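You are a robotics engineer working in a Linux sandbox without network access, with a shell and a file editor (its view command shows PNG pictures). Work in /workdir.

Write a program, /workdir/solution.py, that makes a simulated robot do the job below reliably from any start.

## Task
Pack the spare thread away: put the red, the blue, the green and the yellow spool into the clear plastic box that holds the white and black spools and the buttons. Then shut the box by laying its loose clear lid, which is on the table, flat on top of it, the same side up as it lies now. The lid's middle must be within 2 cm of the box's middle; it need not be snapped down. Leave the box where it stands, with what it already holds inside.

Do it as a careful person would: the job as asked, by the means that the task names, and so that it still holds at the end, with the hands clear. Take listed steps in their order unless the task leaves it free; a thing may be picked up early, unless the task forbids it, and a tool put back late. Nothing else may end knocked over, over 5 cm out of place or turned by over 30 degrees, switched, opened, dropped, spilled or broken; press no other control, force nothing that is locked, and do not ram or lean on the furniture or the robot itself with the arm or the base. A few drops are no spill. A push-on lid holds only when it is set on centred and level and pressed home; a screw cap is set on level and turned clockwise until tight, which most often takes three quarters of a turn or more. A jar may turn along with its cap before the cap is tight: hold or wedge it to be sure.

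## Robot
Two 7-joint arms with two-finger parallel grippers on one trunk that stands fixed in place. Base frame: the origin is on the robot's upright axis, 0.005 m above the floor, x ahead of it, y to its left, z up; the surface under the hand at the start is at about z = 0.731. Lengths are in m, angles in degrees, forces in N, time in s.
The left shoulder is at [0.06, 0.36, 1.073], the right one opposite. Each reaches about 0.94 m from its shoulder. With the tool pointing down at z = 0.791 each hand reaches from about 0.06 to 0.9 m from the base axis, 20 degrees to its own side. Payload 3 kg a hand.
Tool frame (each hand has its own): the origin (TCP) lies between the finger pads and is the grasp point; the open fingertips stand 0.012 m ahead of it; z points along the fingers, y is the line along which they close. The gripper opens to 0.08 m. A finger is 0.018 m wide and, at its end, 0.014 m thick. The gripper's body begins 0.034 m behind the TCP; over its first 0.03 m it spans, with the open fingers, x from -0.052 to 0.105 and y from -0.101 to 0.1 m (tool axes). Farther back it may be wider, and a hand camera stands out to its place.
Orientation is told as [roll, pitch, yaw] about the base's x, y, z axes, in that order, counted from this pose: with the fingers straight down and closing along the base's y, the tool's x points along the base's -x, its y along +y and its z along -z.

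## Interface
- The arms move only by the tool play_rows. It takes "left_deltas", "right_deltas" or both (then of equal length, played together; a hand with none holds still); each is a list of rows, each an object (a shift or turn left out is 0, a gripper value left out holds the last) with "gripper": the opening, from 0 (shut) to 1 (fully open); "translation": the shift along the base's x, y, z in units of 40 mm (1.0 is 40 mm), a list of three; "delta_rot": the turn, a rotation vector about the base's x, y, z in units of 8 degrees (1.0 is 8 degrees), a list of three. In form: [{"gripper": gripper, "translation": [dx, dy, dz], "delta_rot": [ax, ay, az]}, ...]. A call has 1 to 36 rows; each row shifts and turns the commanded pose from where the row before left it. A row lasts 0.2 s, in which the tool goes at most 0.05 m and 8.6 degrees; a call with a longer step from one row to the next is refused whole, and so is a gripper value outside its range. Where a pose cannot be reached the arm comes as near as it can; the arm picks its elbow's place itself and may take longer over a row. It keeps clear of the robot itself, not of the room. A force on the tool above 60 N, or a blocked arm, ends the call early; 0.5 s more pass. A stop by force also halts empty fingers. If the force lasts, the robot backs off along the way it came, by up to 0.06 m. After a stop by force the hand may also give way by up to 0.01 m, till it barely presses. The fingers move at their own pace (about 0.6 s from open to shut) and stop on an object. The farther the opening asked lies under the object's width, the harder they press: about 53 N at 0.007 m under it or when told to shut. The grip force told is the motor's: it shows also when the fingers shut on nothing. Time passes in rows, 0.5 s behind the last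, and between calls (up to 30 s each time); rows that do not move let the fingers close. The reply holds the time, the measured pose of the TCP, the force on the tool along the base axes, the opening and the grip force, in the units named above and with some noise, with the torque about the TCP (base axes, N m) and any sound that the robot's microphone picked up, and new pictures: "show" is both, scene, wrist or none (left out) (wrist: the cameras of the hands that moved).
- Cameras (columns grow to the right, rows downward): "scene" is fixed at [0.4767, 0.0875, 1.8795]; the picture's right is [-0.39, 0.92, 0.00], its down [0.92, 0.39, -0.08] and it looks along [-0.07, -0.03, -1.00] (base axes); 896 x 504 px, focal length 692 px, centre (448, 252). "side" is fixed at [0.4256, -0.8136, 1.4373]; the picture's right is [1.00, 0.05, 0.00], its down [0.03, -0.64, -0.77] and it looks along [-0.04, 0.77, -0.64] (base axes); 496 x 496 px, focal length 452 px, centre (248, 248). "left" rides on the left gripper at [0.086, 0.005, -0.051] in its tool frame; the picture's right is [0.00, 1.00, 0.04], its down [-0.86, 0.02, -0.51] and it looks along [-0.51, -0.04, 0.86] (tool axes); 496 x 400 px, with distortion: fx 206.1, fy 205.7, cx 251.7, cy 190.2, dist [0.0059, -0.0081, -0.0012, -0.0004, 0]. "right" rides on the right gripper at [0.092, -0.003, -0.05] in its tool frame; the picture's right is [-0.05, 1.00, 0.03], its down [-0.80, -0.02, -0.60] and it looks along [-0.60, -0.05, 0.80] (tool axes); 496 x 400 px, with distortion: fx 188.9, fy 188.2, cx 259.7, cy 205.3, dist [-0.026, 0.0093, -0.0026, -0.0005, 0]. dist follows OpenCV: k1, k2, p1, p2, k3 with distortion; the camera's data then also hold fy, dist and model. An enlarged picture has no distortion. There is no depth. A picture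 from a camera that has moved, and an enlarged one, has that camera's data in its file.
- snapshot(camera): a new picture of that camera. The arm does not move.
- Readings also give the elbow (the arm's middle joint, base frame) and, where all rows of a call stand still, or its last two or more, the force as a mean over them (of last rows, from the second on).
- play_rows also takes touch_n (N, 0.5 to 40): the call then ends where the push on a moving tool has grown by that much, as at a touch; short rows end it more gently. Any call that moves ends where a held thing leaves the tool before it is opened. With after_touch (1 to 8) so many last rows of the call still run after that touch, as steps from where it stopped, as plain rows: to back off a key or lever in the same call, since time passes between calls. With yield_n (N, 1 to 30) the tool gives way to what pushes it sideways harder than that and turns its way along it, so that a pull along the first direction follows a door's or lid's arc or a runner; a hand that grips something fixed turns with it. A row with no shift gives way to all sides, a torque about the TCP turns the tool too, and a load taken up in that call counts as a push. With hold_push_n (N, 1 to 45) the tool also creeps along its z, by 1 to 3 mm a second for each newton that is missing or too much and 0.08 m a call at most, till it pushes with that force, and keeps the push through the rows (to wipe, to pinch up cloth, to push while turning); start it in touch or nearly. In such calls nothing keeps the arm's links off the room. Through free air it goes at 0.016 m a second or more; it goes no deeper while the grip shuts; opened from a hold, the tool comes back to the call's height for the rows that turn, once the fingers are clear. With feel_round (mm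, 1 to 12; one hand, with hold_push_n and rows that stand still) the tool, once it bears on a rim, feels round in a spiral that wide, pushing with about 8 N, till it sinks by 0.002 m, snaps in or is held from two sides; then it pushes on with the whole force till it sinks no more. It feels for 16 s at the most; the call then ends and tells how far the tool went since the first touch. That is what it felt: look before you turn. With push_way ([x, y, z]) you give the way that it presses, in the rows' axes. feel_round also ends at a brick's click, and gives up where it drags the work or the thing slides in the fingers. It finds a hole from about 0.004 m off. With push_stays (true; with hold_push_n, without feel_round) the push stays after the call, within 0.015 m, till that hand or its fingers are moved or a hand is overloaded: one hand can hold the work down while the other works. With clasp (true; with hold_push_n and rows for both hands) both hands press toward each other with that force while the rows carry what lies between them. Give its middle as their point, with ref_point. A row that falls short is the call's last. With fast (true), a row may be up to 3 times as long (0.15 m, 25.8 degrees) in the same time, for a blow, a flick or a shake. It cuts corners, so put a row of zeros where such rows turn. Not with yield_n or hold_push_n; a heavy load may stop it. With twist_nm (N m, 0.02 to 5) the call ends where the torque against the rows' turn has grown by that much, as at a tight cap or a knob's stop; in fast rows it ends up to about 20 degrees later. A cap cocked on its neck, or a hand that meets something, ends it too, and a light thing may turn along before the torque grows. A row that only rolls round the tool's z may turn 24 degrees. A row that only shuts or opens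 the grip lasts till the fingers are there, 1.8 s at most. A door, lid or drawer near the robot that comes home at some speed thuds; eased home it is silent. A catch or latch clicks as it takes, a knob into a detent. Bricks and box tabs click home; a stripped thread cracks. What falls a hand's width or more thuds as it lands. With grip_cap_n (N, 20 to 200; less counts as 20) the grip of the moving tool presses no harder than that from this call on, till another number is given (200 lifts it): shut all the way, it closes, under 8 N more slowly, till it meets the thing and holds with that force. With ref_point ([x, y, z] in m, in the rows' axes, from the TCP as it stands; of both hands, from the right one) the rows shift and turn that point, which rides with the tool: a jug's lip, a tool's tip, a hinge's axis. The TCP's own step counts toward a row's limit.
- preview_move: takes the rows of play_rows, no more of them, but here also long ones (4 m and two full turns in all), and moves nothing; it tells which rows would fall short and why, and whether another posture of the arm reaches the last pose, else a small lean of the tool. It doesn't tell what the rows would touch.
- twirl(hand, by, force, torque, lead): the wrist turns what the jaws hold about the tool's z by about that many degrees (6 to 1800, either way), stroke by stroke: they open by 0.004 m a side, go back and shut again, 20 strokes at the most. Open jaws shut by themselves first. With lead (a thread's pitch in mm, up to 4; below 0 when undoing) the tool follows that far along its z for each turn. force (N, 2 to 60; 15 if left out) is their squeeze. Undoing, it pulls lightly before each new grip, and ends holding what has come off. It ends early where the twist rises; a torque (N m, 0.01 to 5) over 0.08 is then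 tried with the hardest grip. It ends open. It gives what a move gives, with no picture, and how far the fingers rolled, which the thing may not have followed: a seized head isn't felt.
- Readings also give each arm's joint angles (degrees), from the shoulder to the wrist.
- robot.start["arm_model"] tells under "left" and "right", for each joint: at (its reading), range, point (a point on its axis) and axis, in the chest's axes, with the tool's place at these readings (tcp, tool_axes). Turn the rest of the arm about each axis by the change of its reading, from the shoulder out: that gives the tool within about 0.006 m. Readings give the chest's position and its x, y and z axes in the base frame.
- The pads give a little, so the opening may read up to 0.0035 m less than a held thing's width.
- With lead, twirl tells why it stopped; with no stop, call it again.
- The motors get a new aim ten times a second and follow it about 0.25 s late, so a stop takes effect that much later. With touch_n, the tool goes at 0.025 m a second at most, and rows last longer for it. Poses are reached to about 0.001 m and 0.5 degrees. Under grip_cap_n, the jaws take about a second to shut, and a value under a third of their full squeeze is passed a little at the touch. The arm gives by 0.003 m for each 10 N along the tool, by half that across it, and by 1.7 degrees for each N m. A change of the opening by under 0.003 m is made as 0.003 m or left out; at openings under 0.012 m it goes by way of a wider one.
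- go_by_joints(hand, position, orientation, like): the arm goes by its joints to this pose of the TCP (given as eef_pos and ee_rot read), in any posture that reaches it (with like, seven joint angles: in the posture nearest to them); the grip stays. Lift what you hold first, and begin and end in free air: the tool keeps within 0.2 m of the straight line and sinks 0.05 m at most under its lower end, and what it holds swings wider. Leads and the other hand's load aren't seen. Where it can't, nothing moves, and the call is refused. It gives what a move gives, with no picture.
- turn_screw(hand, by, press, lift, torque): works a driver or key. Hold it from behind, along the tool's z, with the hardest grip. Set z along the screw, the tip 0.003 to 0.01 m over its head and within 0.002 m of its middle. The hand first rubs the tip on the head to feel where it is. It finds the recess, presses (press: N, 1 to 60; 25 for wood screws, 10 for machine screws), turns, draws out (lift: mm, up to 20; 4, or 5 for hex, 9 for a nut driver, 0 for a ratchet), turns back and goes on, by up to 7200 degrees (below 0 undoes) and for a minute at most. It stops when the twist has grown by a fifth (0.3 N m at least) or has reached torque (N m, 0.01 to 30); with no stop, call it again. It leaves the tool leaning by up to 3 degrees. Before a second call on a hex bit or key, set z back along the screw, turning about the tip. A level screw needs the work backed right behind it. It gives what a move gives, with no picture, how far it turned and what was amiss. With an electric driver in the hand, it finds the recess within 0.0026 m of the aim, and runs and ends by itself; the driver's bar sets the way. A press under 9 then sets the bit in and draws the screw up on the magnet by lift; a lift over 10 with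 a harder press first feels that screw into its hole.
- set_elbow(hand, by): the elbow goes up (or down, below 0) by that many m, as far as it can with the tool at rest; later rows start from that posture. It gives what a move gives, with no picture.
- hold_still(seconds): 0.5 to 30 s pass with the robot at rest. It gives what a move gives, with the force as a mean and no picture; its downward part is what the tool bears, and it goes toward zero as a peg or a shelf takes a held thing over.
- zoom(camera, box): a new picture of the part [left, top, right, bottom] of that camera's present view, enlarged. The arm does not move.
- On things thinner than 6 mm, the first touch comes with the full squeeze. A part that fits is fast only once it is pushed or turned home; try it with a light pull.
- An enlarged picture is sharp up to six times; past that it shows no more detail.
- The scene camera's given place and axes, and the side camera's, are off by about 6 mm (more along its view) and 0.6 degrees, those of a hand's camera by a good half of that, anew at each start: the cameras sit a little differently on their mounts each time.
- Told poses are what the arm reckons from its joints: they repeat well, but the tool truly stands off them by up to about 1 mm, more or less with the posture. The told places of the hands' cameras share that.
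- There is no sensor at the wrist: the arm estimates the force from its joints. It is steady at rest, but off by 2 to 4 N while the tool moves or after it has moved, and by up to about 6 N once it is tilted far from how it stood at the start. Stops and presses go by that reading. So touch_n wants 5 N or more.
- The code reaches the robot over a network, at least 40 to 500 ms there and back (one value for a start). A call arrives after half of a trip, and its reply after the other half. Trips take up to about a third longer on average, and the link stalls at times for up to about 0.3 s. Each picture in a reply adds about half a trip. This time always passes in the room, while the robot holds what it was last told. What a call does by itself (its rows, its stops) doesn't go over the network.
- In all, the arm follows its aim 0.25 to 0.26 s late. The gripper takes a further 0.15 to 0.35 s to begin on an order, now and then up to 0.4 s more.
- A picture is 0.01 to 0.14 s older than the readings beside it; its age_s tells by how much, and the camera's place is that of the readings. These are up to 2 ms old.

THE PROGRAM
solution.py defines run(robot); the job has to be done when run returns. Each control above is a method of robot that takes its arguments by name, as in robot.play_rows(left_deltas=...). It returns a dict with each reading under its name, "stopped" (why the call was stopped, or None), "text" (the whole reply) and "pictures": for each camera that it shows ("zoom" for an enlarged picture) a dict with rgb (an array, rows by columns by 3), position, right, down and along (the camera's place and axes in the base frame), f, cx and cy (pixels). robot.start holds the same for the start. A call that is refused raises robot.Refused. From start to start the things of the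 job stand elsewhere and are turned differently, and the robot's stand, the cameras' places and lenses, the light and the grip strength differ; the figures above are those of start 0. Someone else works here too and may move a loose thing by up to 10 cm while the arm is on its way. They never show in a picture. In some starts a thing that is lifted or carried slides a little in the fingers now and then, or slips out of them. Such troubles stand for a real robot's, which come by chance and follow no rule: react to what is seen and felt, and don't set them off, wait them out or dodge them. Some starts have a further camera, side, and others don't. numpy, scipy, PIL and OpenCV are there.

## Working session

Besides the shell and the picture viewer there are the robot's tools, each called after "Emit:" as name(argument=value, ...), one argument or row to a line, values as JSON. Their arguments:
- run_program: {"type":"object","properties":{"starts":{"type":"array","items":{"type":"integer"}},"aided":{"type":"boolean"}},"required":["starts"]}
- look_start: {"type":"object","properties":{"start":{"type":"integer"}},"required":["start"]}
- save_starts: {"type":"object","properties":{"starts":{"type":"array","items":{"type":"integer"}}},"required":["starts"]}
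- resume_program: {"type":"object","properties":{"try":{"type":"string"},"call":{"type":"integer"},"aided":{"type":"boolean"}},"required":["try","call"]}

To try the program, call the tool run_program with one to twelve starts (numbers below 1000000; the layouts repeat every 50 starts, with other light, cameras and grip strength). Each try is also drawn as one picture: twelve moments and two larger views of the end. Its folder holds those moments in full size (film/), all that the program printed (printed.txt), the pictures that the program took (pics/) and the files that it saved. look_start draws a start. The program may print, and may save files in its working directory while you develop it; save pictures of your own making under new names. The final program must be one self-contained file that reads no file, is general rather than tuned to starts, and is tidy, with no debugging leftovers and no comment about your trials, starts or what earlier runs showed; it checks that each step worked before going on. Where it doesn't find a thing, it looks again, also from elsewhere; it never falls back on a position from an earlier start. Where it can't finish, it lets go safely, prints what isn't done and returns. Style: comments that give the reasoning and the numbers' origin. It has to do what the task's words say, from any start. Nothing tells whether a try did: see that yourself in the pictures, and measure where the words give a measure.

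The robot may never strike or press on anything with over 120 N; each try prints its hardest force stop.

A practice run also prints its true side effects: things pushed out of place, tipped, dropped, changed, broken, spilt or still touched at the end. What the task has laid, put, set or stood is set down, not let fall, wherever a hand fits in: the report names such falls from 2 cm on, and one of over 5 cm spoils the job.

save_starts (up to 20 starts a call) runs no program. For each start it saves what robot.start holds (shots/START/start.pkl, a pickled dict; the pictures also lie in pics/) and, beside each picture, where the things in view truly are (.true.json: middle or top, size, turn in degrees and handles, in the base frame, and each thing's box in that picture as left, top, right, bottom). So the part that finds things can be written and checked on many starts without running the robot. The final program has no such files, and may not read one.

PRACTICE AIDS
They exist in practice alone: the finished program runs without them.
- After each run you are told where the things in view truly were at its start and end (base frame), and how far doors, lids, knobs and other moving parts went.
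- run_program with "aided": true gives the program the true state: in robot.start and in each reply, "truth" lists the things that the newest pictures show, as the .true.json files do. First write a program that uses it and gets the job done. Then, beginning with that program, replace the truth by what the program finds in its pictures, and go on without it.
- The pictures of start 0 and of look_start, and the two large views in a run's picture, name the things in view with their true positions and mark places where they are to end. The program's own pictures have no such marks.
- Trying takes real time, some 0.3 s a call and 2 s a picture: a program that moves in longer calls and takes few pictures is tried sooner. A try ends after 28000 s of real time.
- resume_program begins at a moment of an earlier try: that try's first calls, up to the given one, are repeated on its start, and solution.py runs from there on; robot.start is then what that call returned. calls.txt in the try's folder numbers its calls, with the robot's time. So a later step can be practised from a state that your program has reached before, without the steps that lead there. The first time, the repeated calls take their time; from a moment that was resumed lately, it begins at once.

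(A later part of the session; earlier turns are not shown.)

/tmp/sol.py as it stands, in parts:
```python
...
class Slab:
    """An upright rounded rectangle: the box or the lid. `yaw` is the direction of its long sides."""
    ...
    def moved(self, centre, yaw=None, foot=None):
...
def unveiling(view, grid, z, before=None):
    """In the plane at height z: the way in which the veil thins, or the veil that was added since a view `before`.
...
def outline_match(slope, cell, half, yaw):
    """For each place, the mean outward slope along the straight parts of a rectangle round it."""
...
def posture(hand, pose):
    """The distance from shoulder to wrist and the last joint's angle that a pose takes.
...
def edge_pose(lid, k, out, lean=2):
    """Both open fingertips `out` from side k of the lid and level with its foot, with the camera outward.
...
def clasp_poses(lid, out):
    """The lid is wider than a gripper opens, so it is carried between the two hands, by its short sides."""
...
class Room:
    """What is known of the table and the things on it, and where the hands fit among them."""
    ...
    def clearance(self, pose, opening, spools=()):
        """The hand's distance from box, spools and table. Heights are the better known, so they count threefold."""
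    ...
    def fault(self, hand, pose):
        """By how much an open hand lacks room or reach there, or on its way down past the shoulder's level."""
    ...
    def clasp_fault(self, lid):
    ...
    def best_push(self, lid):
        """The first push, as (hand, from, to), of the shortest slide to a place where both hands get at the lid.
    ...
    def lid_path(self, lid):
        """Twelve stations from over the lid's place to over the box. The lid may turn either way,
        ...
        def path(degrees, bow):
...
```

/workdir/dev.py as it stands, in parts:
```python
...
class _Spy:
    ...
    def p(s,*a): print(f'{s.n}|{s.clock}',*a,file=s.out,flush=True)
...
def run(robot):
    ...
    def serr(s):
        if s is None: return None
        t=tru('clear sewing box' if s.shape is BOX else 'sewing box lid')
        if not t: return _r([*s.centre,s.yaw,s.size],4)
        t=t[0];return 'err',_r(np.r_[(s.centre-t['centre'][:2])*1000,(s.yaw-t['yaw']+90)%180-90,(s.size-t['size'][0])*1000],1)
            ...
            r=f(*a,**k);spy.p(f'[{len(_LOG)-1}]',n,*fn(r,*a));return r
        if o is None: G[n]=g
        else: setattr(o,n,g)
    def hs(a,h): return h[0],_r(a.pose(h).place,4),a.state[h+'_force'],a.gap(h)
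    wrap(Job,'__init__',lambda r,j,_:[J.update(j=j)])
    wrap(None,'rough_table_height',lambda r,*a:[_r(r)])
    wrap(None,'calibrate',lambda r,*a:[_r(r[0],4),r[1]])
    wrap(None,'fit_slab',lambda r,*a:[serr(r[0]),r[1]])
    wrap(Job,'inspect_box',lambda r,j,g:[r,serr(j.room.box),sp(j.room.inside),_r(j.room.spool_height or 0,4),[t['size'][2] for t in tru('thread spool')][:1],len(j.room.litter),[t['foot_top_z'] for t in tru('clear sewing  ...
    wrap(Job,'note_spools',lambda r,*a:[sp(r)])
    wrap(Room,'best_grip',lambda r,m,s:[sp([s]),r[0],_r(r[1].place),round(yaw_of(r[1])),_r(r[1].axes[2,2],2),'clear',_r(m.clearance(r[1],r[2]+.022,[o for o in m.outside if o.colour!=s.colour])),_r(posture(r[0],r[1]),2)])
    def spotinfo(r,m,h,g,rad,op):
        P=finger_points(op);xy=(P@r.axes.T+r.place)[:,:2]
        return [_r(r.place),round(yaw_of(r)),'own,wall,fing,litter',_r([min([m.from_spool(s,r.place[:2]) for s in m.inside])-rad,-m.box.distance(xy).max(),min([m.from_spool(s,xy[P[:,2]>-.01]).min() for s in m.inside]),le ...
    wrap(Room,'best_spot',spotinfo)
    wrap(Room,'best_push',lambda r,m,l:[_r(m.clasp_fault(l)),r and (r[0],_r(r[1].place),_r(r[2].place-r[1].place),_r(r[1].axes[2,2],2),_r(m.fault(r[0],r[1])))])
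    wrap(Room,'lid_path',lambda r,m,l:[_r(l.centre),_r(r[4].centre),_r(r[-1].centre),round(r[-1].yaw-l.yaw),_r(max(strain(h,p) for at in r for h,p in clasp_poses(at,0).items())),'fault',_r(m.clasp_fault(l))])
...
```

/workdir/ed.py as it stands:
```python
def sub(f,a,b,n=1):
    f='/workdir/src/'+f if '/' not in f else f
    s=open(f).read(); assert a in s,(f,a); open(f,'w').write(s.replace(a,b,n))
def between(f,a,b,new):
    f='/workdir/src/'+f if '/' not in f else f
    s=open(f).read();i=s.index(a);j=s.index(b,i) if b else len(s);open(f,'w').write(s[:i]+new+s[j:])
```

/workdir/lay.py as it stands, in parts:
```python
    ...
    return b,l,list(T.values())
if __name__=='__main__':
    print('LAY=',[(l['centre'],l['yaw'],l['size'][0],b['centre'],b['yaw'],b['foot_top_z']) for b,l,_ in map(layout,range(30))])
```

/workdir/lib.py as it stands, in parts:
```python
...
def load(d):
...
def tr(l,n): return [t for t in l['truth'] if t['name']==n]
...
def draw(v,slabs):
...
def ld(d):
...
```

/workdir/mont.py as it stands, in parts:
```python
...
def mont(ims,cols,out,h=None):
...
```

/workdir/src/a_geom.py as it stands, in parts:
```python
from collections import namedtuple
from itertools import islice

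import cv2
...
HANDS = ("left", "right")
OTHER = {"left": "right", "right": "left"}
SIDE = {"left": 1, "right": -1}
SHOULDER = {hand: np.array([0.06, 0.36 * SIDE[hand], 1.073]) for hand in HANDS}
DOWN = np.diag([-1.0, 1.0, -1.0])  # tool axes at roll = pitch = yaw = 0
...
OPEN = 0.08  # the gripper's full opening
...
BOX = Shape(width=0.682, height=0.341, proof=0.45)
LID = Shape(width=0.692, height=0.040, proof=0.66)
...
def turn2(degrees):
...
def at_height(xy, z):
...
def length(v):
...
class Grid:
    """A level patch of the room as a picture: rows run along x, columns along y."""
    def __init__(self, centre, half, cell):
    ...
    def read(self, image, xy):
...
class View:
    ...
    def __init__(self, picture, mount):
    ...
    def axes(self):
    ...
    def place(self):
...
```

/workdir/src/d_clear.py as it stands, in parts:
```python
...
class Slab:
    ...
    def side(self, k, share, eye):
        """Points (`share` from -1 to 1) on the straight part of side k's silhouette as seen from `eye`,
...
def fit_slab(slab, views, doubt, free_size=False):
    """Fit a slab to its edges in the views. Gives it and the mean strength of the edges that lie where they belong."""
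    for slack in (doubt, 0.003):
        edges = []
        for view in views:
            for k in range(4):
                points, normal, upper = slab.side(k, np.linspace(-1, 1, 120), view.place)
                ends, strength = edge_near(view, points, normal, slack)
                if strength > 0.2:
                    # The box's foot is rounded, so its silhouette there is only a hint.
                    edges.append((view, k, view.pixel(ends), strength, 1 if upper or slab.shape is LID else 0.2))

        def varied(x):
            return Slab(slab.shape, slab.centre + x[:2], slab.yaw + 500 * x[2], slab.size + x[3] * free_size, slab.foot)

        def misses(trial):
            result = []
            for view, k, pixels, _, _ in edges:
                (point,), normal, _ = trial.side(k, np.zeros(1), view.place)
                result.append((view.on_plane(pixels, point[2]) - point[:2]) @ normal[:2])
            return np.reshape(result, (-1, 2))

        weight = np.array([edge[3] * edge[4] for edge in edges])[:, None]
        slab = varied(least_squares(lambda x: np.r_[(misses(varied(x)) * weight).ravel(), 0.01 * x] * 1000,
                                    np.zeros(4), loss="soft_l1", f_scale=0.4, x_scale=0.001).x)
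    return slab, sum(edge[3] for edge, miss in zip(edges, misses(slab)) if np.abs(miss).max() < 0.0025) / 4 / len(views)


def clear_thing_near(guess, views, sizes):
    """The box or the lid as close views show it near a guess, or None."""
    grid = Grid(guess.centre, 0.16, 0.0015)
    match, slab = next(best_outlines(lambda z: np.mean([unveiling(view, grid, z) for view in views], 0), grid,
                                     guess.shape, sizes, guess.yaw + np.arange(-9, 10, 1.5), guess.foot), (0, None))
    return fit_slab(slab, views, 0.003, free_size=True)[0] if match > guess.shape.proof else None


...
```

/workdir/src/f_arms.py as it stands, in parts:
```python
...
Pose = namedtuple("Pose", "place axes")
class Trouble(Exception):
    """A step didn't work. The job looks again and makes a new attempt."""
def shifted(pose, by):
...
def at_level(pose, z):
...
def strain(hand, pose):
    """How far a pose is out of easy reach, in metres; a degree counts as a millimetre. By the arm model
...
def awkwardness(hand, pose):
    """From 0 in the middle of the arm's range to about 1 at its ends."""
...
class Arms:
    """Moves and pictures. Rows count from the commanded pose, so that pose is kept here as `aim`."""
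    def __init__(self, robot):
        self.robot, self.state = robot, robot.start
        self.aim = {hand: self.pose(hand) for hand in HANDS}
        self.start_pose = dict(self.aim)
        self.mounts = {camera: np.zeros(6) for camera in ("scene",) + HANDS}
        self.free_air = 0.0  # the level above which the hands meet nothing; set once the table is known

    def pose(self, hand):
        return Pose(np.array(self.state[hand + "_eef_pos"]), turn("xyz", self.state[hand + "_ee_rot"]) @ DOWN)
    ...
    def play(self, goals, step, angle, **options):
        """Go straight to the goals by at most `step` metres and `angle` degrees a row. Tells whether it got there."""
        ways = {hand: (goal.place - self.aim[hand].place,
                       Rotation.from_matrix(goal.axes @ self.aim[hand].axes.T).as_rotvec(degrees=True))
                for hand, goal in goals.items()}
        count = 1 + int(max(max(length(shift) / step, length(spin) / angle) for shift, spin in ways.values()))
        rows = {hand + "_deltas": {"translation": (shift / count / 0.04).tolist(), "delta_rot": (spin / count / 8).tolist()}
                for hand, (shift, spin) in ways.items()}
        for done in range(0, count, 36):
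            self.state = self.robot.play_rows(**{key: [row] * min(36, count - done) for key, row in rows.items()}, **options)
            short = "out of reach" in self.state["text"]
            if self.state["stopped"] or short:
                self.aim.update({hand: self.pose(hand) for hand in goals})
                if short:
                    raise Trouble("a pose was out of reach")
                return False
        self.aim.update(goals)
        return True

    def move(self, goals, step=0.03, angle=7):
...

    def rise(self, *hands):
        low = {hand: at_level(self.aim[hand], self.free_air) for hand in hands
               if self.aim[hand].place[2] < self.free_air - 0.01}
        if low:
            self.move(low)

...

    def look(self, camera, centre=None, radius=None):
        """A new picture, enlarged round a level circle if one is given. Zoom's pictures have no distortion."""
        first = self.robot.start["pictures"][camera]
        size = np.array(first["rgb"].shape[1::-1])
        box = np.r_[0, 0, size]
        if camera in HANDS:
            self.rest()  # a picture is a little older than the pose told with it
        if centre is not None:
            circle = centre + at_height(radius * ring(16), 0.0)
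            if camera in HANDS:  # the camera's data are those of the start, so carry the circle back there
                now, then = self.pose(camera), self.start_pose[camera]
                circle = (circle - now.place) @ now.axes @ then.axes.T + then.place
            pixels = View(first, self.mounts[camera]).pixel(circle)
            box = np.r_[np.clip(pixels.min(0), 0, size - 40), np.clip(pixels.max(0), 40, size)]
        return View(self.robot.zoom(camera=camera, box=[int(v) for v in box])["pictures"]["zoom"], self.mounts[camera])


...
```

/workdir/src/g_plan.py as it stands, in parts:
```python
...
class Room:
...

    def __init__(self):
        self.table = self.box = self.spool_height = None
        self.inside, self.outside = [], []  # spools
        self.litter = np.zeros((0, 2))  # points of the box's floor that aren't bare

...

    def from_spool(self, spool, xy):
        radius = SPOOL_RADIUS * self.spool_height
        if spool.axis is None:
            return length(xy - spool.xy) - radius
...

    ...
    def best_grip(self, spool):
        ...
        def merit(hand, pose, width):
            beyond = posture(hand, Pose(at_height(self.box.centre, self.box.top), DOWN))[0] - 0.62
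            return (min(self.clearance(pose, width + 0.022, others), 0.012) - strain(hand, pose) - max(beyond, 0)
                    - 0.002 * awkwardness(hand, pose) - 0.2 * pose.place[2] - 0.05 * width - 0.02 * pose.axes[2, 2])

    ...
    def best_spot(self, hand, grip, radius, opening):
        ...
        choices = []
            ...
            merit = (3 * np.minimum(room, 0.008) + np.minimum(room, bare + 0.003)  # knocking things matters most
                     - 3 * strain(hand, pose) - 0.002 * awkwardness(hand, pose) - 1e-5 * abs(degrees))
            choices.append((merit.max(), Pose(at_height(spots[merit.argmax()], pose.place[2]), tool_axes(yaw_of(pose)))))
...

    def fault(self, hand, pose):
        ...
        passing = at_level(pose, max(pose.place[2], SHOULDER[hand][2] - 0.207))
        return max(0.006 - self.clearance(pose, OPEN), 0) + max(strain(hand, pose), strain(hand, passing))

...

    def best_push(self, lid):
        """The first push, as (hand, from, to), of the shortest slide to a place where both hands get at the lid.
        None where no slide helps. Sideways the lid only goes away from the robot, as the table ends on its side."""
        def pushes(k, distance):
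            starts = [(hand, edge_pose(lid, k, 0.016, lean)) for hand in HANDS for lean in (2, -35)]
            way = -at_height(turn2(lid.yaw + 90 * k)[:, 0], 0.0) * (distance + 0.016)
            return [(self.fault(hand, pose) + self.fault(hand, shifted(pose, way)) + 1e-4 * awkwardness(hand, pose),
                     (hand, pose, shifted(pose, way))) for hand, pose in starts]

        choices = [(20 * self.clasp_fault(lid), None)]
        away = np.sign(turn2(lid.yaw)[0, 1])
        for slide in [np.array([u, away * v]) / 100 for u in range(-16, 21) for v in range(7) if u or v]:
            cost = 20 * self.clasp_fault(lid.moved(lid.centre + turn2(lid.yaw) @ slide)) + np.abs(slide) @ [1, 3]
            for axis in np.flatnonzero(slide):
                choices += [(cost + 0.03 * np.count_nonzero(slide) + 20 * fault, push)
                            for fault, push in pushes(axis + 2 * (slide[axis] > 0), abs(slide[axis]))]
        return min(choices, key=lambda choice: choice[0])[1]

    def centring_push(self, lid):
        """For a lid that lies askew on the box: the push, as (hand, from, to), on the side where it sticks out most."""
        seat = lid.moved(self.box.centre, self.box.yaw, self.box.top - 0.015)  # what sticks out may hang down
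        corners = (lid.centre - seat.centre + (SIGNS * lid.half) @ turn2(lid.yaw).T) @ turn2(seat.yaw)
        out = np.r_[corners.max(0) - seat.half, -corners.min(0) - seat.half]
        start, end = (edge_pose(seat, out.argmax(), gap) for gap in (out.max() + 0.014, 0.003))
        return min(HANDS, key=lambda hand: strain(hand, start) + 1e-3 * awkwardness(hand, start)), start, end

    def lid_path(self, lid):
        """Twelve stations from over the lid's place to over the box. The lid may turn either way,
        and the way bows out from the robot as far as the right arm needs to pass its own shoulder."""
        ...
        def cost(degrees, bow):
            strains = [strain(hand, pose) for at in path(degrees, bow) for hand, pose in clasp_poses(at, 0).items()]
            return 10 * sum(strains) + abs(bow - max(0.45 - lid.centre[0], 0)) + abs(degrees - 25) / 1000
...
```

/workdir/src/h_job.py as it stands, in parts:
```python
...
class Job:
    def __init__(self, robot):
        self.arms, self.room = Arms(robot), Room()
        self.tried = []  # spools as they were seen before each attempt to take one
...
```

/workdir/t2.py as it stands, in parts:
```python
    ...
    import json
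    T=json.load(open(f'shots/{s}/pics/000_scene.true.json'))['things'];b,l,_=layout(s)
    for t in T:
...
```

```bash
cd /workdir; grep -n -A40 "lid_path" runs/013_start23/log.txt | head -50 | cut -c1-220; grep -B16 "lid_path" runs/013_start23/log.txt | cut -c1-150; echo; tail -8 runs/013_start6/log.txt | cut -c1-200; tail -12 runs/013_start6/calls.txt | cut -c1-300
```

```text
67:197|339.8 [47] lid_path [0.355, -0.37] [0.496, -0.157] [0.469, 0.216] -95 0.0 fault 0.0
68-198|343.4 [47] squeeze 21.3 [0.0, 21.0, -2.0] [1.0, -22.0, 0.0]
69-199|347.3 [47] squeeze 16.4 [2.0, 16.0, -0.0] [-1.0, -17.0, -1.0]
70-200|350.0 [47] squeeze 15.6 [3.0, 14.0, -1.0] [-6.0, -16.0, -1.0]
71-201|352.6 [47] squeeze 14.6 [6.0, 12.0, -2.0] [-7.0, -14.0, -2.0]
72-202|355.3 [47] squeeze 16.0 [8.0, 13.0, -1.0] [-8.0, -15.0, -1.0]
73-203|358.0 [47] squeeze 15.1 [10.0, 11.0, -2.0] [-10.0, -12.0, -1.0]
74-204|360.8 [47] squeeze 16.6 [13.0, 10.0, -0.0] [-14.0, -9.0, 1.0]
75-205|363.8 [47] squeeze 18.3 [16.0, 6.0, -1.0] [-18.0, -7.0, 0.0]
76-206|366.7 [47] squeeze 17.0 [16.0, 4.0, -1.0] [-16.0, -7.0, -2.0]
77-207|369.7 [47] squeeze 16.1 [15.0, 3.0, -2.0] [-17.0, -4.0, 0.0]
78-208|372.6 [47] squeeze 14.8 [15.0, 1.0, -2.0] [-15.0, -3.0, -0.0]
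79-209|375.5 [47] squeeze 14.7 [14.0, -1.0, -1.0] [-16.0, 1.0, -0.0]
80-210|375.5 [48] box_in_place False
81-212|377.2 [49] box_in_place True
82-214|378.8 [50] box_in_place True
83-218|387.7 TEXT right hand out of reach, approached as far as the arm can: row 4 (row 4: the arm would meet the other arm; short by 0.028 m and 0.0 degrees)
84-219|388.6 TEXT right hand out of reach, approached as far as the arm can: row 1 (row 1: the arm would meet the other arm; short by 0.028 m and 0.0 degrees)
85-220|389.6 TEXT right hand out of reach, approached as far as the arm can: row 1 (row 1: the arm would meet the other arm; short by 0.029 m and 0.0 degrees)
86-221|390.5 TEXT right hand out of reach, approached as far as the arm can: row 1 (row 1: the arm would meet the other arm; short by 0.029 m and 0.0 degrees)
87-222|391.4 TEXT right hand out of reach, approached as far as the arm can: row 1 (row 1: the arm would meet the other arm; short by 0.029 m and 0.0 degrees)
88-225|401.5 END cpu 27
153|269.5 [36] feel l [0.5, 0.3, 2.2] [0.4, -1.7, 0.4] 0.0262
162|281.8 outlines [0.82, 0.32, 0.3] ('err', [0.1, -1.1, 0.3, 1.0])
162|281.8 [38] fit_slab ('err', [-0.1, -1.3, 0.3, 1.0]) 0.5950881987810135
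162|281.8 [38] inspect_box True ('err', [-0.1, -1.3, 0.3, 1.0]) b(0.414,0.237)e0 -(0.422,0.187)e1 r(0.427,0.270)e1 -(0.473,0.236)e1 y(0.481,0.195)e1 g
164|288.1 outlines [0.9, 0.67, 0.4] ('err', [115.0, 589.0, 86.0, -2.0])
170|296.7 outlines [0.98, 0.37, 0.31] ('err', [-3.5, -0.5, -0.5, -5.0])
170|296.7 [41] fit_slab ('err', [-1.6, -0.0, -0.3, -2.8]) 0.826228566467762
180|313.8 [43] fit_slab ('err', [-0.8, -0.3, -0.2, -2.8]) 0.7527972012758255
185|318.9 [45] fit_slab ('err', [-0.5, -0.2, -0.4, -2.8]) 0.6935519501566887
187|324.9 STOP play_rows stopped in row 15 (left hand): the force on the tool changed by as much as was asked; the commanded 
187|324.9 [45] feel l [-0.1, -0.1, 4.8] [0.4, -1.2, 1.5] 0.08
190|332.0 STOP play_rows stopped in row 14 (right hand): the force on the tool changed by as much as was asked; the commanded
190|332.0 [45] feel r [-0.5, 0.3, 5.6] [-1.2, 0.0, -1.0] 0.08
195|335.8 [47] fit_slab ('err', [-0.7, -0.3, -0.3, -2.8]) 0.32426441088318825
196|338.9 [47] squeeze 16.8 [-2.0, 17.0, 4.0] [-1.0, -17.0, 2.0]
197|339.8 [47] squeeze 19.9 [-2.0, 19.0, 4.0] [-1.0, -21.0, -0.0]
197|339.8 [47] lid_path [0.355, -0.37] [0.496, -0.157] [0.469, 0.216] -95 0.0 fault 0.0

201|332.5 outlines [0.98, 0.38, 0.31] ('err', [-1.5, -1.5, 0.5, -6.1])
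201|332.5 [50] fit_slab ('err', [-0.0, -0.5, 0.5, -3.1]) 0.8709637224674225
201|332.5 [50] best_push 0.066 ('left', [0.235, -0.327, 0.8], [0.026, -0.002, 0.0], -1.0, 0.0)
205|337.1 outlines [0.68, 0.67, 0.45] ('err', [3.0, 0.0, 2.0, -3.1])
211|344.4 outlines [0.98, 0.37, 0.33] ('err', [-1.5, -1.5, 0.5, -6.1])
211|344.4 [53] fit_slab ('err', [0.1, -0.4, 0.5, -3.2]) 0.874335914850235
211|344.4 [53] best_push 0.066 ('left', [0.235, -0.327, 0.8], [0.026, -0.002, 0.0], -1.0, 0.0)
214|348.9 END cpu 34
198 332.6 s zoom
199 336.2 s go_by_joints
200 337.1 s play_rows
201 337.3 s zoom
202 340.4 s go_by_joints
203 341.5 s hold_still
204 341.6 s zoom
205 343.3 s go_by_joints
206 344.4 s hold_still
207 344.5 s zoom
208 348.1 s go_by_joints
209 348.9 s play_rows
```

```bash
cd /workdir; for s in 2 3 4 5; do echo == $s; grep -B16 -A20 "lid_path" runs/013_start$s/log.txt | grep -v STOP | cut -d' ' -f2- | cut -c1-100 | awk '/squeeze/{printf "%s ",$3;next}{print}'; done; grep -h TEXT runs/013_start[2-5]/log.txt | cut -c1-150 | head
```

```text
== 2
[36] feel l [0.7, 0.2, 2.7] [-1.1, -1.9, 1.9] 0.0246
outlines [0.68, 0.27, 0.26] ('err', [1.1, -2.1, -0.3, 0.0])
[38] fit_slab ('err', [0.9, -1.9, -0.3, 0.2]) 0.3752058893442154
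[38] inspect_box True ('err', [0.9, -1.9, -0.3, 0.2]) g(0.422,0.008)e1 r(0.455,0.072)e1 -(0.475,0.03
outlines [0.75, 0.67, 0.54] ('err', [129.0, 441.0, -84.0, -2.6])
outlines [0.97, 0.36, 0.36] ('err', [0.0, 0.0, 1.5, -5.6])
[41] fit_slab ('err', [0.2, -0.0, 0.3, -3.3]) 0.8033556863665581
[43] fit_slab ('err', [0.4, 0.5, 0.4, -3.3]) 0.6065531894564629
[45] fit_slab ('err', [0.8, -0.3, 0.4, -3.3]) 0.4713047668337822
[45] feel l [-0.0, 0.3, 4.4] [2.2, -3.1, 1.5] 0.0796
[45] feel r [-0.1, -0.0, 4.8] [-2.0, 2.0, 0.0] 0.08
[47] fit_slab ('err', [0.8, -3.3, 0.4, -3.3]) 0.2501041814684868
18.0 [47] lid_path [0.346, -0.378] [0.492, -0.22] [0.475, 0.056] 97 0.0 fault 0.0
19.2 15.0 15.7 14.7 14.9 13.6 13.9 12.5 13.7 13.2 13.0 15.9 [48] box_in_place False
[49] box_in_place False
[50] box_in_place True
outlines [0.98, 0.35, 0.34] ('err', [-2.1, 0.1, -0.3, -2.6])
[52] lid_laid_on ('err', [-2.1, 0.1, -0.3, -2.6]) [-2.0, 2.0, 0.0]
END cpu 30
== 3
outlines [0.98, 0.41, 0.32] ('err', [-2.0, 1.0, 0.5, -6.1])
[41] fit_slab ('err', [-0.9, 0.3, 0.3, -3.8]) 0.8157774657011032
[41] best_push 0.019 ('left', [0.342, -0.205, 0.834], [-0.004, -0.056, 0.0], -1.0, 0.0)
[41] feel l [0.2, -0.4, 5.0] [0.2, 0.1, 0.1] 0.0799
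outlines [0.76, 0.67, 0.44] ('err', [79.0, 421.0, 86.0, -3.1])
outlines [0.99, 0.39, 0.32] ('err', [-0.5, 1.0, -0.5, -6.1])
[44] fit_slab ('err', [-0.1, 0.6, 0.1, -3.8]) 0.8133660778403282
[46] fit_slab ('err', [-0.3, 0.5, 0.1, -3.8]) 0.752706678584218
[48] fit_slab ('err', [0.4, 1.4, -0.1, -3.8]) 0.6052182167768478
[48] feel l [0.2, 0.0, 5.2] [1.5, 0.2, 0.5] 0.0799
[48] feel r [-0.1, -0.3, 5.0] [-1.6, -0.7, -2.7] 0.0799
[50] fit_slab ('err', [-0.2, 1.6, 0.0, -3.8]) 0.19655608758330345
18.4 [50] lid_path [0.33, -0.393] [0.48, -0.24] [0.416, 0.029] 85 0.0 fault 0.0
17.6 16.6 16.4 17.5 17.3 16.4 17.0 16.9 15.5 17.9 16.4 15.7 [51] box_in_place True
[52] box_in_place True
[53] box_in_place False
outlines [0.98, 0.38, 0.36] ('err', [-1.2, 0.9, -0.3, -3.1])
[55] lid_laid_on ('err', [-1.2, 0.9, -0.3, -3.1]) [-2.0, 2.0, 0.0]
END cpu 30
== 4
[36] feel l [0.4, 0.7, 2.2] [-0.4, 1.1, 2.1] 0.0244
outlines [0.89, 0.33, 0.27] ('err', [0.1, 0.7, 0.2, 2.0])
[38] fit_slab ('err', [-0.1, 0.7, 0.2, 1.0]) 0.858708567917347
[38] inspect_box True ('err', [-0.1, 0.7, 0.2, 1.0]) -(0.460,0.140)e1 b(0.479,0.079)e1 y(0.480,0.042
outlines [0.97, 0.84, 0.64] ('err', [137.0, 470.0, 2.0, -2.4])
outlines [0.99, 0.38, 0.32] ('err', [-1.0, 0.5, 0.5, -2.4])
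[41] fit_slab ('err', [-0.2, 0.1, 0.1, -2.4]) 0.8641540333628654
[43] fit_slab ('err', [0.0, -0.6, 0.1, -2.4]) 0.7415958717465401
[45] fit_slab ('err', [0.5, 1.2, 0.0, -2.4]) 0.7522155568003654
[45] feel l [0.7, -0.3, 5.4] [0.9, 0.4, 2.7] 0.08
[45] feel r [-0.2, -0.0, 5.2] [1.2, 1.2, 1.0] 0.0796
[47] fit_slab ('err', [0.3, 1.4, 0.0, -2.4]) 0.36889560148119926
17.3 20.2 [47] lid_path [0.353, -0.371] [0.502, -0.2] [0.491, 0.099] 0 0.001 fault 0.0
21.5 17.9 17.4 18.5 15.8 17.2 17.9 18.3 16.6 16.7 17.0 18.4 [48] box_in_place True
[49] box_in_place True
[50] box_in_place True
outlines [0.99, 0.4, 0.36] ('err', [0.9, 0.7, 0.2, -2.4])
[52] lid_laid_on ('err', [0.9, 0.7, 0.2, -2.4]) [0.0, 0.0, 0.0]
END cpu 27
== 5
outlines [0.83, 0.25, 0.22] ('err', [0.2, 1.4, -0.1, 2.0])
[38] fit_slab ('err', [0.3, 1.5, -0.0, 0.9]) 0.7073149904608727
[38] inspect_box True ('err', [0.3, 1.5, -0.0, 0.9]) g(0.456,0.109)e1 -(0.458,0.165)e1 -(0.497,0.113
outlines [0.92, 0.67, 0.54] ('err', [36.0, 388.0, -23.0, -2.4])
outlines [0.98, 0.39, 0.29] ('err', [-1.5, -2.0, 1.0, -5.4])
[41] fit_slab ('err', [-0.9, -0.6, 0.3, -1.8]) 0.8308387622237206
[43] fit_slab ('err', [-1.2, 1.6, 0.3, -1.8]) 0.6636518724262714
[45] fit_slab ('err', [-0.3, 1.6, 0.1, -1.8]) 0.5058498978614807
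[45] feel l [0.3, -0.2, 5.1] [-0.2, -0.2, 0.4] 0.0799
[45] feel r [0.3, 0.4, 5.1] [-0.1, -0.2, 2.6] 0.0799
[47] fit_slab ('err', [-0.6, 1.3, 0.3, -1.8]) 0.28301528096199036
14.8 17.4 19.9 [47] lid_path [0.432, -0.266] [0.469, -0.126] [0.479, 0.118] -22 0.0 fault 0.0
21.0 20.4 19.4 19.9 20.5 18.9 19.5 18.8 17.4 17.2 17.3 16.7 [48] box_in_place True
[49] box_in_place True
[50] box_in_place True
outlines [0.99, 0.34, 0.3] ('err', [-0.7, 1.5, 1.0, -2.4])
[52] lid_laid_on ('err', [-0.7, 1.5, 1.0, -2.4]) [0.0, 2.0, 0.0]
END cpu 28
```

```bash
cd /workdir; cat > t14.py <<'E'
from lib import *
import json
def room(s):
    T=json.load(open(f'shots/{s}/pics/000_scene.true.json'));T=T if isinstance(T,list) else T['things']
    for c in('left','right','side'):
        try: U=json.load(open(f'shots/{s}/pics/000_{c}.true.json'));T+=U if isinstance(U,list) else U['things']
        except Exception: pass
    b=[t for t in T if t['name']=='clear sewing box'][0];l=[t for t in T if t['name']=='sewing box lid'][0]
    m=Room();m.table=b['foot_top_z'][0];m.box=Slab(BOX,b['centre'][:2],b['yaw'],b['size'][0],m.table);m.spool_height=.05
    return m,Slab(LID,l['centre'][:2],l['yaw']%180,l['size'][0]-.003,m.table)
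if __name__=='__main__':
  m,lid=room(6);print(m.table,lid.centre,lid.yaw,lid.half,m.box.centre,m.box.yaw)
  for k in range(4):
    for hand in HANDS:
        print(k,hand,*[f"lean {lean}: {m.clearance(p,OPEN):.3f} {posture(hand,p)[0]:.3f} {posture(hand,p)[1]:.0f} f{m.fault(hand,p):.3f};" for lean in(2,-20,-35,-50) for p in[edge_pose(lid,k,.016,lean)]])
E
python t14.py; python - <<'E'
import sys; sys.path.insert(0,'/workdir')
from lib import *
L,z=ld('/workdir/runs/013_start6');M,z=ld('/workdir/runs/013_start2');N,z=ld('/workdir/runs/013_start23')
mont([draw(L[39]['v'],[]),draw(N[48]['v'],[]),draw(M[48]['v'],[])]+[draw(M[i]['v'],[]) for i in(46,47,49,50)],4,'/workdir/pics/v.png',330)
E
```

```text
0.789 [ 0.34  -0.333] 86.0 [0.116  0.0803] [ 0.408 -0.016] -122.0
0 left lean 2: -0.041 0.534 -32 f0.047; lean -20: 0.001 0.607 -29 f0.005; lean -35: 0.031 0.662 -29 f0.000; lean -50: -0.006 0.716 -31 f0.038;
0 right lean 2: -0.041 0.259 125 f0.077; lean -20: 0.001 0.228 106 f0.037; lean -35: 0.031 0.222 88 f0.029; lean -50: -0.006 0.228 71 f0.039;
1 left lean 2: 0.126 0.621 72 f0.000; lean -20: 0.088 0.651 66 f0.000; lean -35: 0.042 0.677 63 f0.000; lean -50: -0.006 0.706 62 f0.028;
1 right lean 2: 0.126 0.108 16 f0.147; lean -20: 0.088 0.175 10 f0.060; lean -35: 0.042 0.236 9 f0.000; lean -50: -0.006 0.297 8 f0.012;
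2 left lean 2: 0.126 0.798 -202 f0.125; lean -20: 0.088 0.730 -206 f0.062; lean -35: 0.042 0.699 -213 f0.037; lean -50: -0.006 0.683 133 f0.050;
2 right lean 2: 0.126 0.217 -111 f0.022; lean -20: 0.088 0.205 -88 f0.039; lean -35: 0.042 0.211 -73 f0.036; lean -50: -0.006 0.231 -61 f0.032;
3 left lean 2: 0.085 0.718 -123 f0.028; lean -20: 0.085 0.680 -115 f0.000; lean -35: 0.042 0.663 -106 f0.000; lean -50: -0.006 0.654 -95 f0.012;
3 right lean 2: 0.085 0.311 -173 f0.000; lean -20: 0.085 0.251 -170 f0.000; lean -35: 0.042 0.239 -163 f0.024; lean -50: -0.006 0.252 -124 f0.032;
```

View /workdir/pics/v.png

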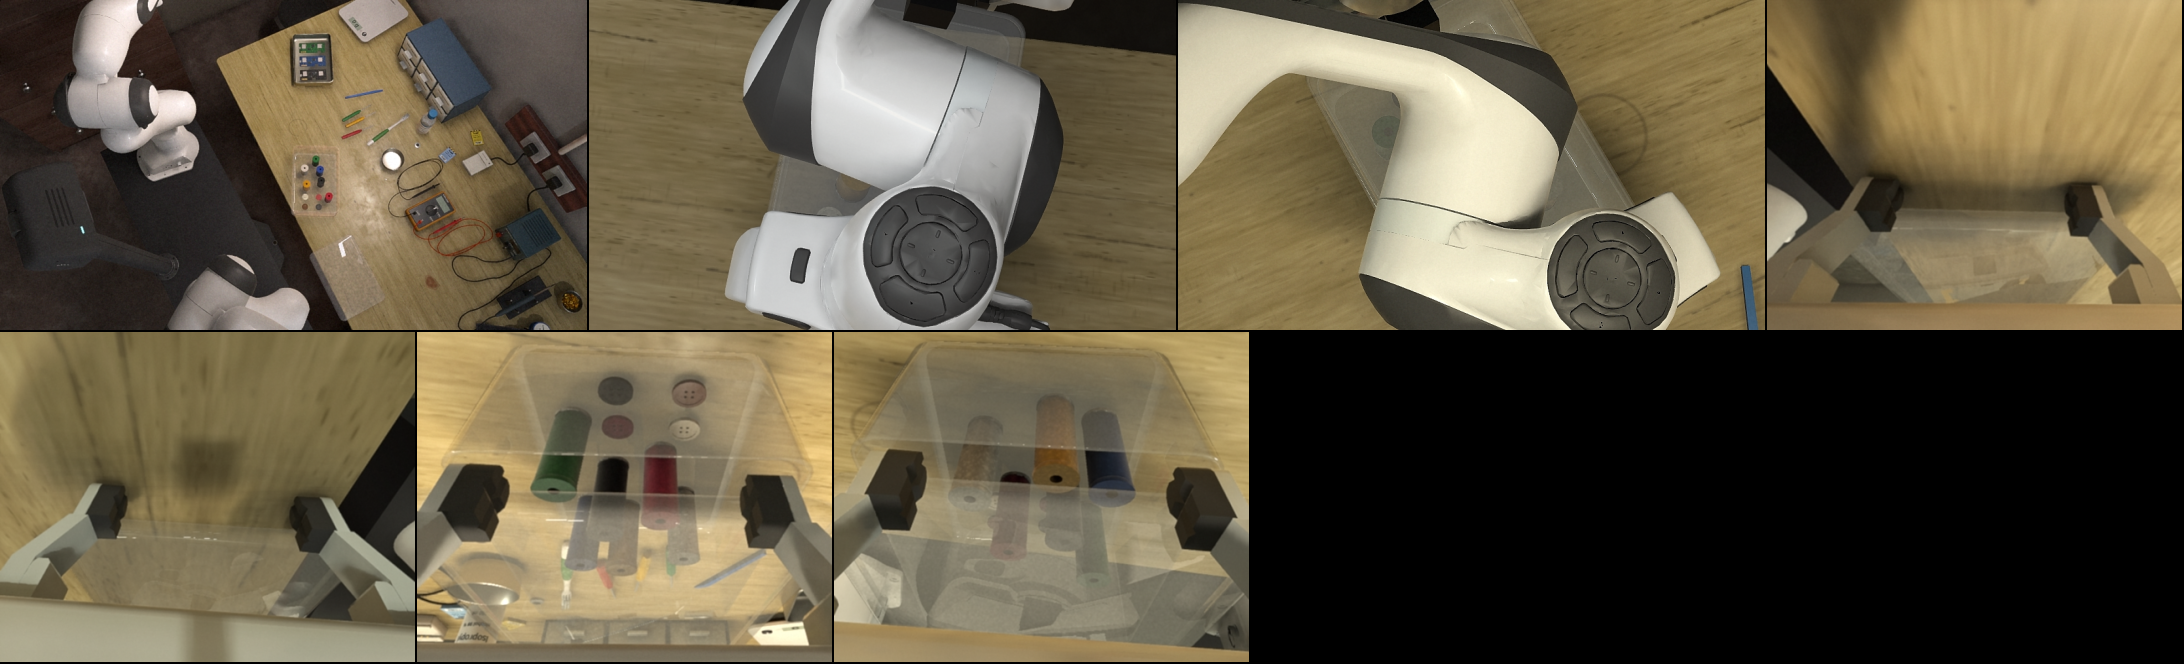

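```bash
cd /workdir; python - <<'E'
from ed import *
between('f_arms.py','def strain','def awkwardness','''def strain(hand, pose):
    """How far a pose is out of easy reach, in metres; a degree counts as a millimetre. By the arm model the
    wrist gets 0.21 to 0.72 m from the shoulder, and the last joint turns 164 degrees either side of -45.
    The hand also has to pass the other shoulder; each of the two takes about 0.13 m."""
    stretch, roll = posture(hand, pose)
    crowding = 0.26 - length((pose.place - SHOULDER[OTHER[hand]])[:2])
    return max(0, 0.23 - stretch, stretch - 0.69, crowding) + max(0, abs(roll + 45) - 140) / 1000


''')
E
cat > t15.py <<'E'
from t14 import *
for s in range(30):
    m,lid=room(s);out=[];t0=time.time()
    for _ in range(5):
        f=m.clasp_fault(lid);p=m.best_push(lid) if f>.002 else None
        if not p: break
        h,a,b=p[:3];w=(b.place-a.place)[:2];w*=1-.016/length(w);lid=lid.moved(lid.centre+w)
        out.append(f"f{f:.3f} {h[0]}{'P' if a.axes[2,2]<-.9 else 'L'}{np.round(w*100)} ({m.fault(h,a):.3f},{m.fault(h,b):.3f})")
    P=m.lid_path(lid);st=max(strain(h,p) for at in P for h,p in clasp_poses(at,0).items())
    if out or f>0 or st>0: print(s,m.table,*out,f'end f{f:.3f}',lid.centre,'turn',round(P[-1].yaw-lid.yaw),f'{st:.3f}',round(time.time()-t0,1))
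E
python t15.py
```

```text
1 0.803 f0.041 rL[-0. -6.] (0.000,0.000) end f0.000 [ 0.4098 -0.4549] turn -8 0.000 0.4
3 0.822 f0.019 lP[-0. -4.] (0.000,0.000) end f0.000 [ 0.3302 -0.3919] turn 85 0.000 0.4
4 0.734 end f0.000 [ 0.353 -0.371] turn 0 0.002 0.0
6 0.789 f0.068 rL[ 1. -0.] (0.000,0.000) f0.063 rL[ 1. -0.] (0.000,0.000) f0.048 rL[ 1. -0.] (0.000,0.000) f0.045 rL[ -1. -12.] (0.000,0.000) end f0.000 [ 0.3616 -0.4548] turn -28 0.000 1.7
8 0.725 f0.032 rL[ 0. -6.] (0.000,0.000) end f0.000 [ 0.382 -0.418] turn 96 0.000 0.4
11 0.732 f0.022 rL[ 0. -3.] (0.000,0.000) end f0.000 [ 0.5071 -0.3899] turn 92 0.000 0.4
17 0.712 f0.055 rL[ 1. -9.] (0.000,0.000) end f0.000 [ 0.4804 -0.3675] turn 23 0.000 0.4
18 0.795 f0.056 rL[-0.  7.] (0.000,0.000) end f0.000 [ 0.5773 -0.3711] turn 0 0.009 0.4
20 0.729 f0.032 rL[-0. -6.] (0.001,0.000) end f0.000 [ 0.4339 -0.362 ] turn -4 0.000 0.4
21 0.735 f0.022 rL[-0. -8.] (0.000,0.000) end f0.016 [ 0.4172 -0.473 ] turn 7 0.017 0.8
27 0.709 f0.013 rL[ 0. -2.] (0.001,0.000) end f0.000 [ 0.463 -0.28 ] turn 6 0.000 0.5
```

```bash
cd /workdir; python - <<'E'
from ed import *
d='d_clear.py'
sub(d,'''Gives it and the mean strength of the edges that lie where they belong."""''','''Gives it and how well its place is proved: the mean strength
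    of the edges that lie where they belong, for the weaker of the two pairs of sides."""''')
between(d,'    return slab, sum(edge[3]','def clear_thing_near','''    strengths = np.zeros(2)
    for (_, k, _, strength, _), miss in zip(edges, misses(slab)):
        strengths[k % 2] += strength * (np.abs(miss).max() < 0.0025)
    return slab, strengths.min() / 2 / len(views)


''')
f='f_arms.py'
sub(f,'''set once the table is known
''','''set once the table is known
        self.unreached = []  # (hand, pose) that the robot couldn't take
''')
sub(f,'''            short = "out of reach" in self.state["text"]
''','''            short = [(hand, goal) for hand, goal in goals.items() if f"{hand} hand out of reach" in self.state["text"]]
            self.unreached += short
''')
between(f,'    def rise(self','    def look(self','''    def rise(self):
        """Both hands go up together: when they hold the lid, one forearm may be over the other hand."""
        low = {hand: at_level(pose, self.free_air) for hand, pose in self.aim.items()
               if pose.place[2] < self.free_air - 0.01}
        if low:
            self.move(low)

    def fly(self, hand, goal):
        """Up, across and down. Going by joints puts the elbow up again, from where long rows let it drift."""
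        if length(goal.place - self.aim[hand].place) < 0.001 and np.allclose(goal.axes, self.aim[hand].axes):
            return
        self.rise()
        above = at_level(goal, max(goal.place[2], self.free_air))
        x, y, _ = above.place - SHOULDER[hand]
        elbow_up = [-SIDE[hand] * np.degrees(np.arctan2(y, x)), 10, 0, 130, 0, 45, posture(hand, above)[1]]
        try:
            self.state = self.robot.go_by_joints(
                hand=hand, position=above.place.tolist(), like=[float(angle) for angle in elbow_up],
                orientation=Rotation.from_matrix(above.axes @ DOWN).as_euler("xyz", degrees=True).tolist())
        except self.robot.Refused as refusal:
            self.unreached.append((hand, goal))
            raise Trouble(f"the {hand} arm can't get there ({refusal})") from None
        self.aim[hand] = self.pose(hand) if self.state["stopped"] else above
        if self.state["stopped"]:
            raise Trouble(f"a move was stopped: {self.state['stopped']}")
        if above.place[2] > goal.place[2]:
            self.move({hand: goal})

    def park(self, *hands):
        """Beside the trunk: out of the scene camera's way and the other arm's."""
        parked = {hand: Pose(np.array([0.22, SIDE[hand] * 0.68, 1.15]), DOWN) for hand in HANDS}
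        for hand in hands:
            try:
                self.fly(hand, parked[hand])
            except Trouble:  # the other arm may have to make way first
                self.fly(OTHER[hand], parked[OTHER[hand]])
                self.fly(hand, parked[hand])

''')
g='g_plan.py'
sub(g,'''    def __init__(self):
        self.table''','''    def __init__(self, unreached):
        self.unreached = unreached
        self.table''')
sub(g,'''    def from_spool(self''','''    def strain(self, hand, pose):
        """The arm model leaves out the robot's own bulk, so poses like those that it couldn't take count as well."""
        alike = [other for other_hand, other in self.unreached if other_hand == hand
                 and length((other.place - pose.place)[:2]) < 0.035 and np.allclose(other.axes, pose.axes, atol=0.35)]
        return strain(hand, pose) + 0.03 * len(alike)

    def from_spool(self''')
s=open('src/'+g).read()
s=s.replace('0.012) - strain(hand, pose)','0.012) - self.strain(hand, pose)').replace('- 3 * strain(hand','- 3 * self.strain(hand').replace('max(strain(hand, pose), strain(hand, passing))','max(self.strain(hand, pose), strain(hand, passing))').replace('strains = [strain(','strains = [self.strain(')
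open('src/'+g,'w').write(s)
between(g,'    def best_push','    def centring_push','''    def best_push(self, lid):
        """The first push, as (hand, from, to), of the shortest slide to a place where both hands get at the lid.
        None where no slide helps. Sideways the lid only goes away from the robot, as the table ends on its side."""
        def push(at, axis, distance):
            if distance == 0:
                return 0, None
            way = at_height(turn2(lid.yaw)[:, axis], 0.0) * (distance + 0.016 * np.sign(distance))
            choices = []
            for hand, lean in product(HANDS, (2, -35)):  # leaning over the lid, a hand needs no room beside it
                start = edge_pose(at, axis + 2 * (distance > 0), 0.016, lean)
                fault = self.fault(hand, start) + self.fault(hand, shifted(start, way))
                choices.append((0.03 + abs(distance) + 20 * fault + 0.002 * awkwardness(hand, start),
                                (hand, start, shifted(start, way))))
            return min(choices, key=itemgetter(0))

        along, across = turn2(lid.yaw).T
        plans = []
        for sideways in np.sign(across[0]) * np.arange(7) / 100:
            halfway = lid.moved(lid.centre + sideways * across)
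            first = push(lid, 1, sideways)
            for lengthways in np.arange(-16, 21) / 100:
                second = push(halfway, 0, lengthways)
                fault = self.clasp_fault(lid.moved(halfway.centre + lengthways * along))
                # Sideways counts more, because the table's clutter begins there.
                plans.append((first[0] + second[0] + 2 * abs(sideways) + 20 * fault, first[1] or second[1]))
        return min(plans, key=itemgetter(0))[1]

''')
sub('a_geom.py','from itertools import islice\n','from itertools import islice, product\nfrom operator import itemgetter\n')
h='h_job.py'
sub(h,'self.arms, self.room = Arms(robot), Room()','self.arms = Arms(robot)\n        self.room = Room(self.arms.unreached)')
sub('/workdir/t14.py','Room()','Room([])')
E
python t15.py; grep -h "out of reach" runs/*/log.txt runs/*/printed.txt | cut -c1-120 | sort | uniq | head -20
cat > t16.py <<'E'
from lib import *
rng=np.random.default_rng(0)
for d in sys.argv[1:]:
    L,z=ld(d);I=[i for i,l in enumerate(L) if l['tag']=='lid_in_place'][::2]
    for i in I[:2]:
        t=tr(L[I[0]-1],'sewing box lid')[0];lid=Slab(LID,t['centre'][:2],t['yaw']%180,t['size'][0]-.003,z);V=[L[i]['v'],L[i+1]['v']]
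        F=[fit_slab(lid.moved(lid.centre+turn2(lid.yaw)@o),V,.006)[1] for o in [np.array(w)*r for w in((1,0),(0,1),(-1,0),(0,-1)) for r in(.02,.035,.06)]]
        print(d,i,round(fit_slab(lid,V,.006)[1],2),np.round(F,2))
E
python t16.py runs/013*
```

```text
1 0.803 f0.041 rL[-0. -6.] (0.000,0.000) end f0.000 [ 0.4098 -0.4549] turn -8 0.000 0.3
3 0.822 f0.019 lP[-0. -4.] (0.000,0.000) end f0.000 [ 0.3302 -0.3919] turn 85 0.000 0.3
4 0.734 end f0.000 [ 0.353 -0.371] turn 0 0.002 0.0
6 0.789 f0.068 rL[ 4. -0.] (0.000,0.000) f0.050 rL[-1. -8.] (0.000,0.000) end f0.000 [ 0.3743 -0.4156] turn -28 0.000 0.6
8 0.725 f0.032 rL[ 0. -6.] (0.000,0.000) end f0.000 [ 0.382 -0.418] turn 96 0.000 0.5
11 0.732 f0.022 rL[ 0. -3.] (0.000,0.000) end f0.000 [ 0.5071 -0.3899] turn 92 0.000 0.5
17 0.712 f0.055 rL[ 1. -9.] (0.000,0.000) end f0.000 [ 0.4804 -0.3675] turn 23 0.000 0.5
18 0.795 f0.056 rL[-0.  7.] (0.000,0.000) end f0.000 [ 0.5773 -0.3711] turn 0 0.009 0.5
20 0.729 f0.032 rL[-0. -6.] (0.001,0.000) end f0.000 [ 0.4339 -0.362 ] turn -4 0.000 0.5
21 0.735 f0.022 rL[-0. -8.] (0.000,0.000) end f0.016 [ 0.4172 -0.473 ] turn 7 0.017 0.9
27 0.709 f0.013 rL[ 0. -2.] (0.001,0.000) end f0.000 [ 0.463 -0.28 ] turn 6 0.000 0.5
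218|387.7 TEXT right hand out of reach, approached as far as the arm can: row 4 (row 4: the arm would meet the other arm
219|388.6 TEXT right hand out of reach, approached as far as the arm can: row 1 (row 1: the arm would meet the other arm
220|389.6 TEXT right hand out of reach, approached as far as the arm can: row 1 (row 1: the arm would meet the other arm
221|390.5 TEXT right hand out of reach, approached as far as the arm can: row 1 (row 1: the arm would meet the other arm
222|391.4 TEXT right hand out of reach, approached as far as the arm can: row 1 (row 1: the arm would meet the other arm
Looking again: a pose was out of reach
right hand out of reach, approached as far as the arm can: row 1 (row 1: joint 1 at its end (1 is at the shoulder); shor
right hand out of reach, approached as far as the arm can: row 1 (row 1: the arm would meet the robot's body; short by 0
right hand out of reach, approached as far as the arm can: row 3 (row 3: joint 1 at its end (1 is at the shoulder); shor
right hand out of reach, approached as far as the arm can: row 6 (row 6: the arm would meet the robot's body; short by 0
right hand out of reach, approached as far as the arm can: row 8 (row 8: joint 1 at its end (1 is at the shoulder); shor
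runs/013_start2 42 0.38 [0.   0.   0.   0.05 0.05 0.   0.   0.   0.   0.06 0.   0.  ]
runs/013_start2 44 0.55 [0.   0.   0.   0.06 0.   0.06 0.14 0.   0.   0.   0.   0.  ]
runs/013_start23 42 0.68 [0.   0.   0.   0.06 0.   0.13 0.   0.   0.   0.09 0.05 0.  ]
runs/013_start23 44 0.57 [0.   0.   0.   0.09 0.   0.   0.1  0.   0.   0.06 0.   0.  ]
runs/013_start3 45 0.41 [0.06 0.   0.   0.   0.   0.   0.   0.   0.   0.15 0.12 0.07]
runs/013_start3 47 0.6 [0.   0.   0.   0.08 0.   0.   0.17 0.   0.   0.06 0.   0.  ]
runs/013_start4 42 0.63 [0.   0.   0.   0.06 0.06 0.11 0.   0.   0.   0.06 0.   0.06]
runs/013_start4 44 0.46 [0.   0.   0.   0.05 0.   0.06 0.   0.   0.   0.12 0.   0.  ]
runs/013_start5 42 0.67 [0.   0.   0.   0.08 0.   0.06 0.   0.   0.   0.12 0.06 0.06]
runs/013_start5 44 0.22 [0.   0.   0.   0.07 0.08 0.   0.07 0.   0.   0.06 0.   0.  ]
```

```bash
cd /workdir; cat > t16.py <<'E'
from lib import *
ims=[]
for d in sys.argv[1:]:
    L,z=ld(d);I=[i for i,l in enumerate(L) if l['tag']=='lid_in_place'][::2];print(d,end=' ')
    for i in I[:3]:
        t=tr(L[I[0]-1],'sewing box lid')[0];lid=Slab(LID,t['centre'][:2],t['yaw']%180,t['size'][0]-.003,z);V=[L[i]['v'],L[i+1]['v']]
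        g=Grid(lid.centre,.2,.002);s=np.mean([unveiling(v,g,lid.top-.003) for v in V],0)
        M=np.max([outline_match(s,g.cell,lid.half,lid.yaw+a) for a in range(-40,41,2)],0);D=length(g.xy-lid.centre)
        print(f'{M[D<.005].max():.2f}/{M[D>.010].max():.2f}',end='  ')
        if i==I[1]: ims+=[draw(v,[lid]) for v in V]
    print()
mont(ims,5,'pics/v.png',280)
E
python t16.py runs/013*
```

```text
runs/013_start2 0.90/0.66  0.81/0.69  0.38/0.34  
runs/013_start23 0.89/0.69  0.88/0.71  0.49/0.45  
runs/013_start3 0.87/0.74  0.86/0.72  0.37/0.33  
runs/013_start4 0.93/0.74  0.92/0.74  0.48/0.44  
runs/013_start5 0.90/0.77  0.89/0.72  0.50/0.53  
runs/013_start6 
```

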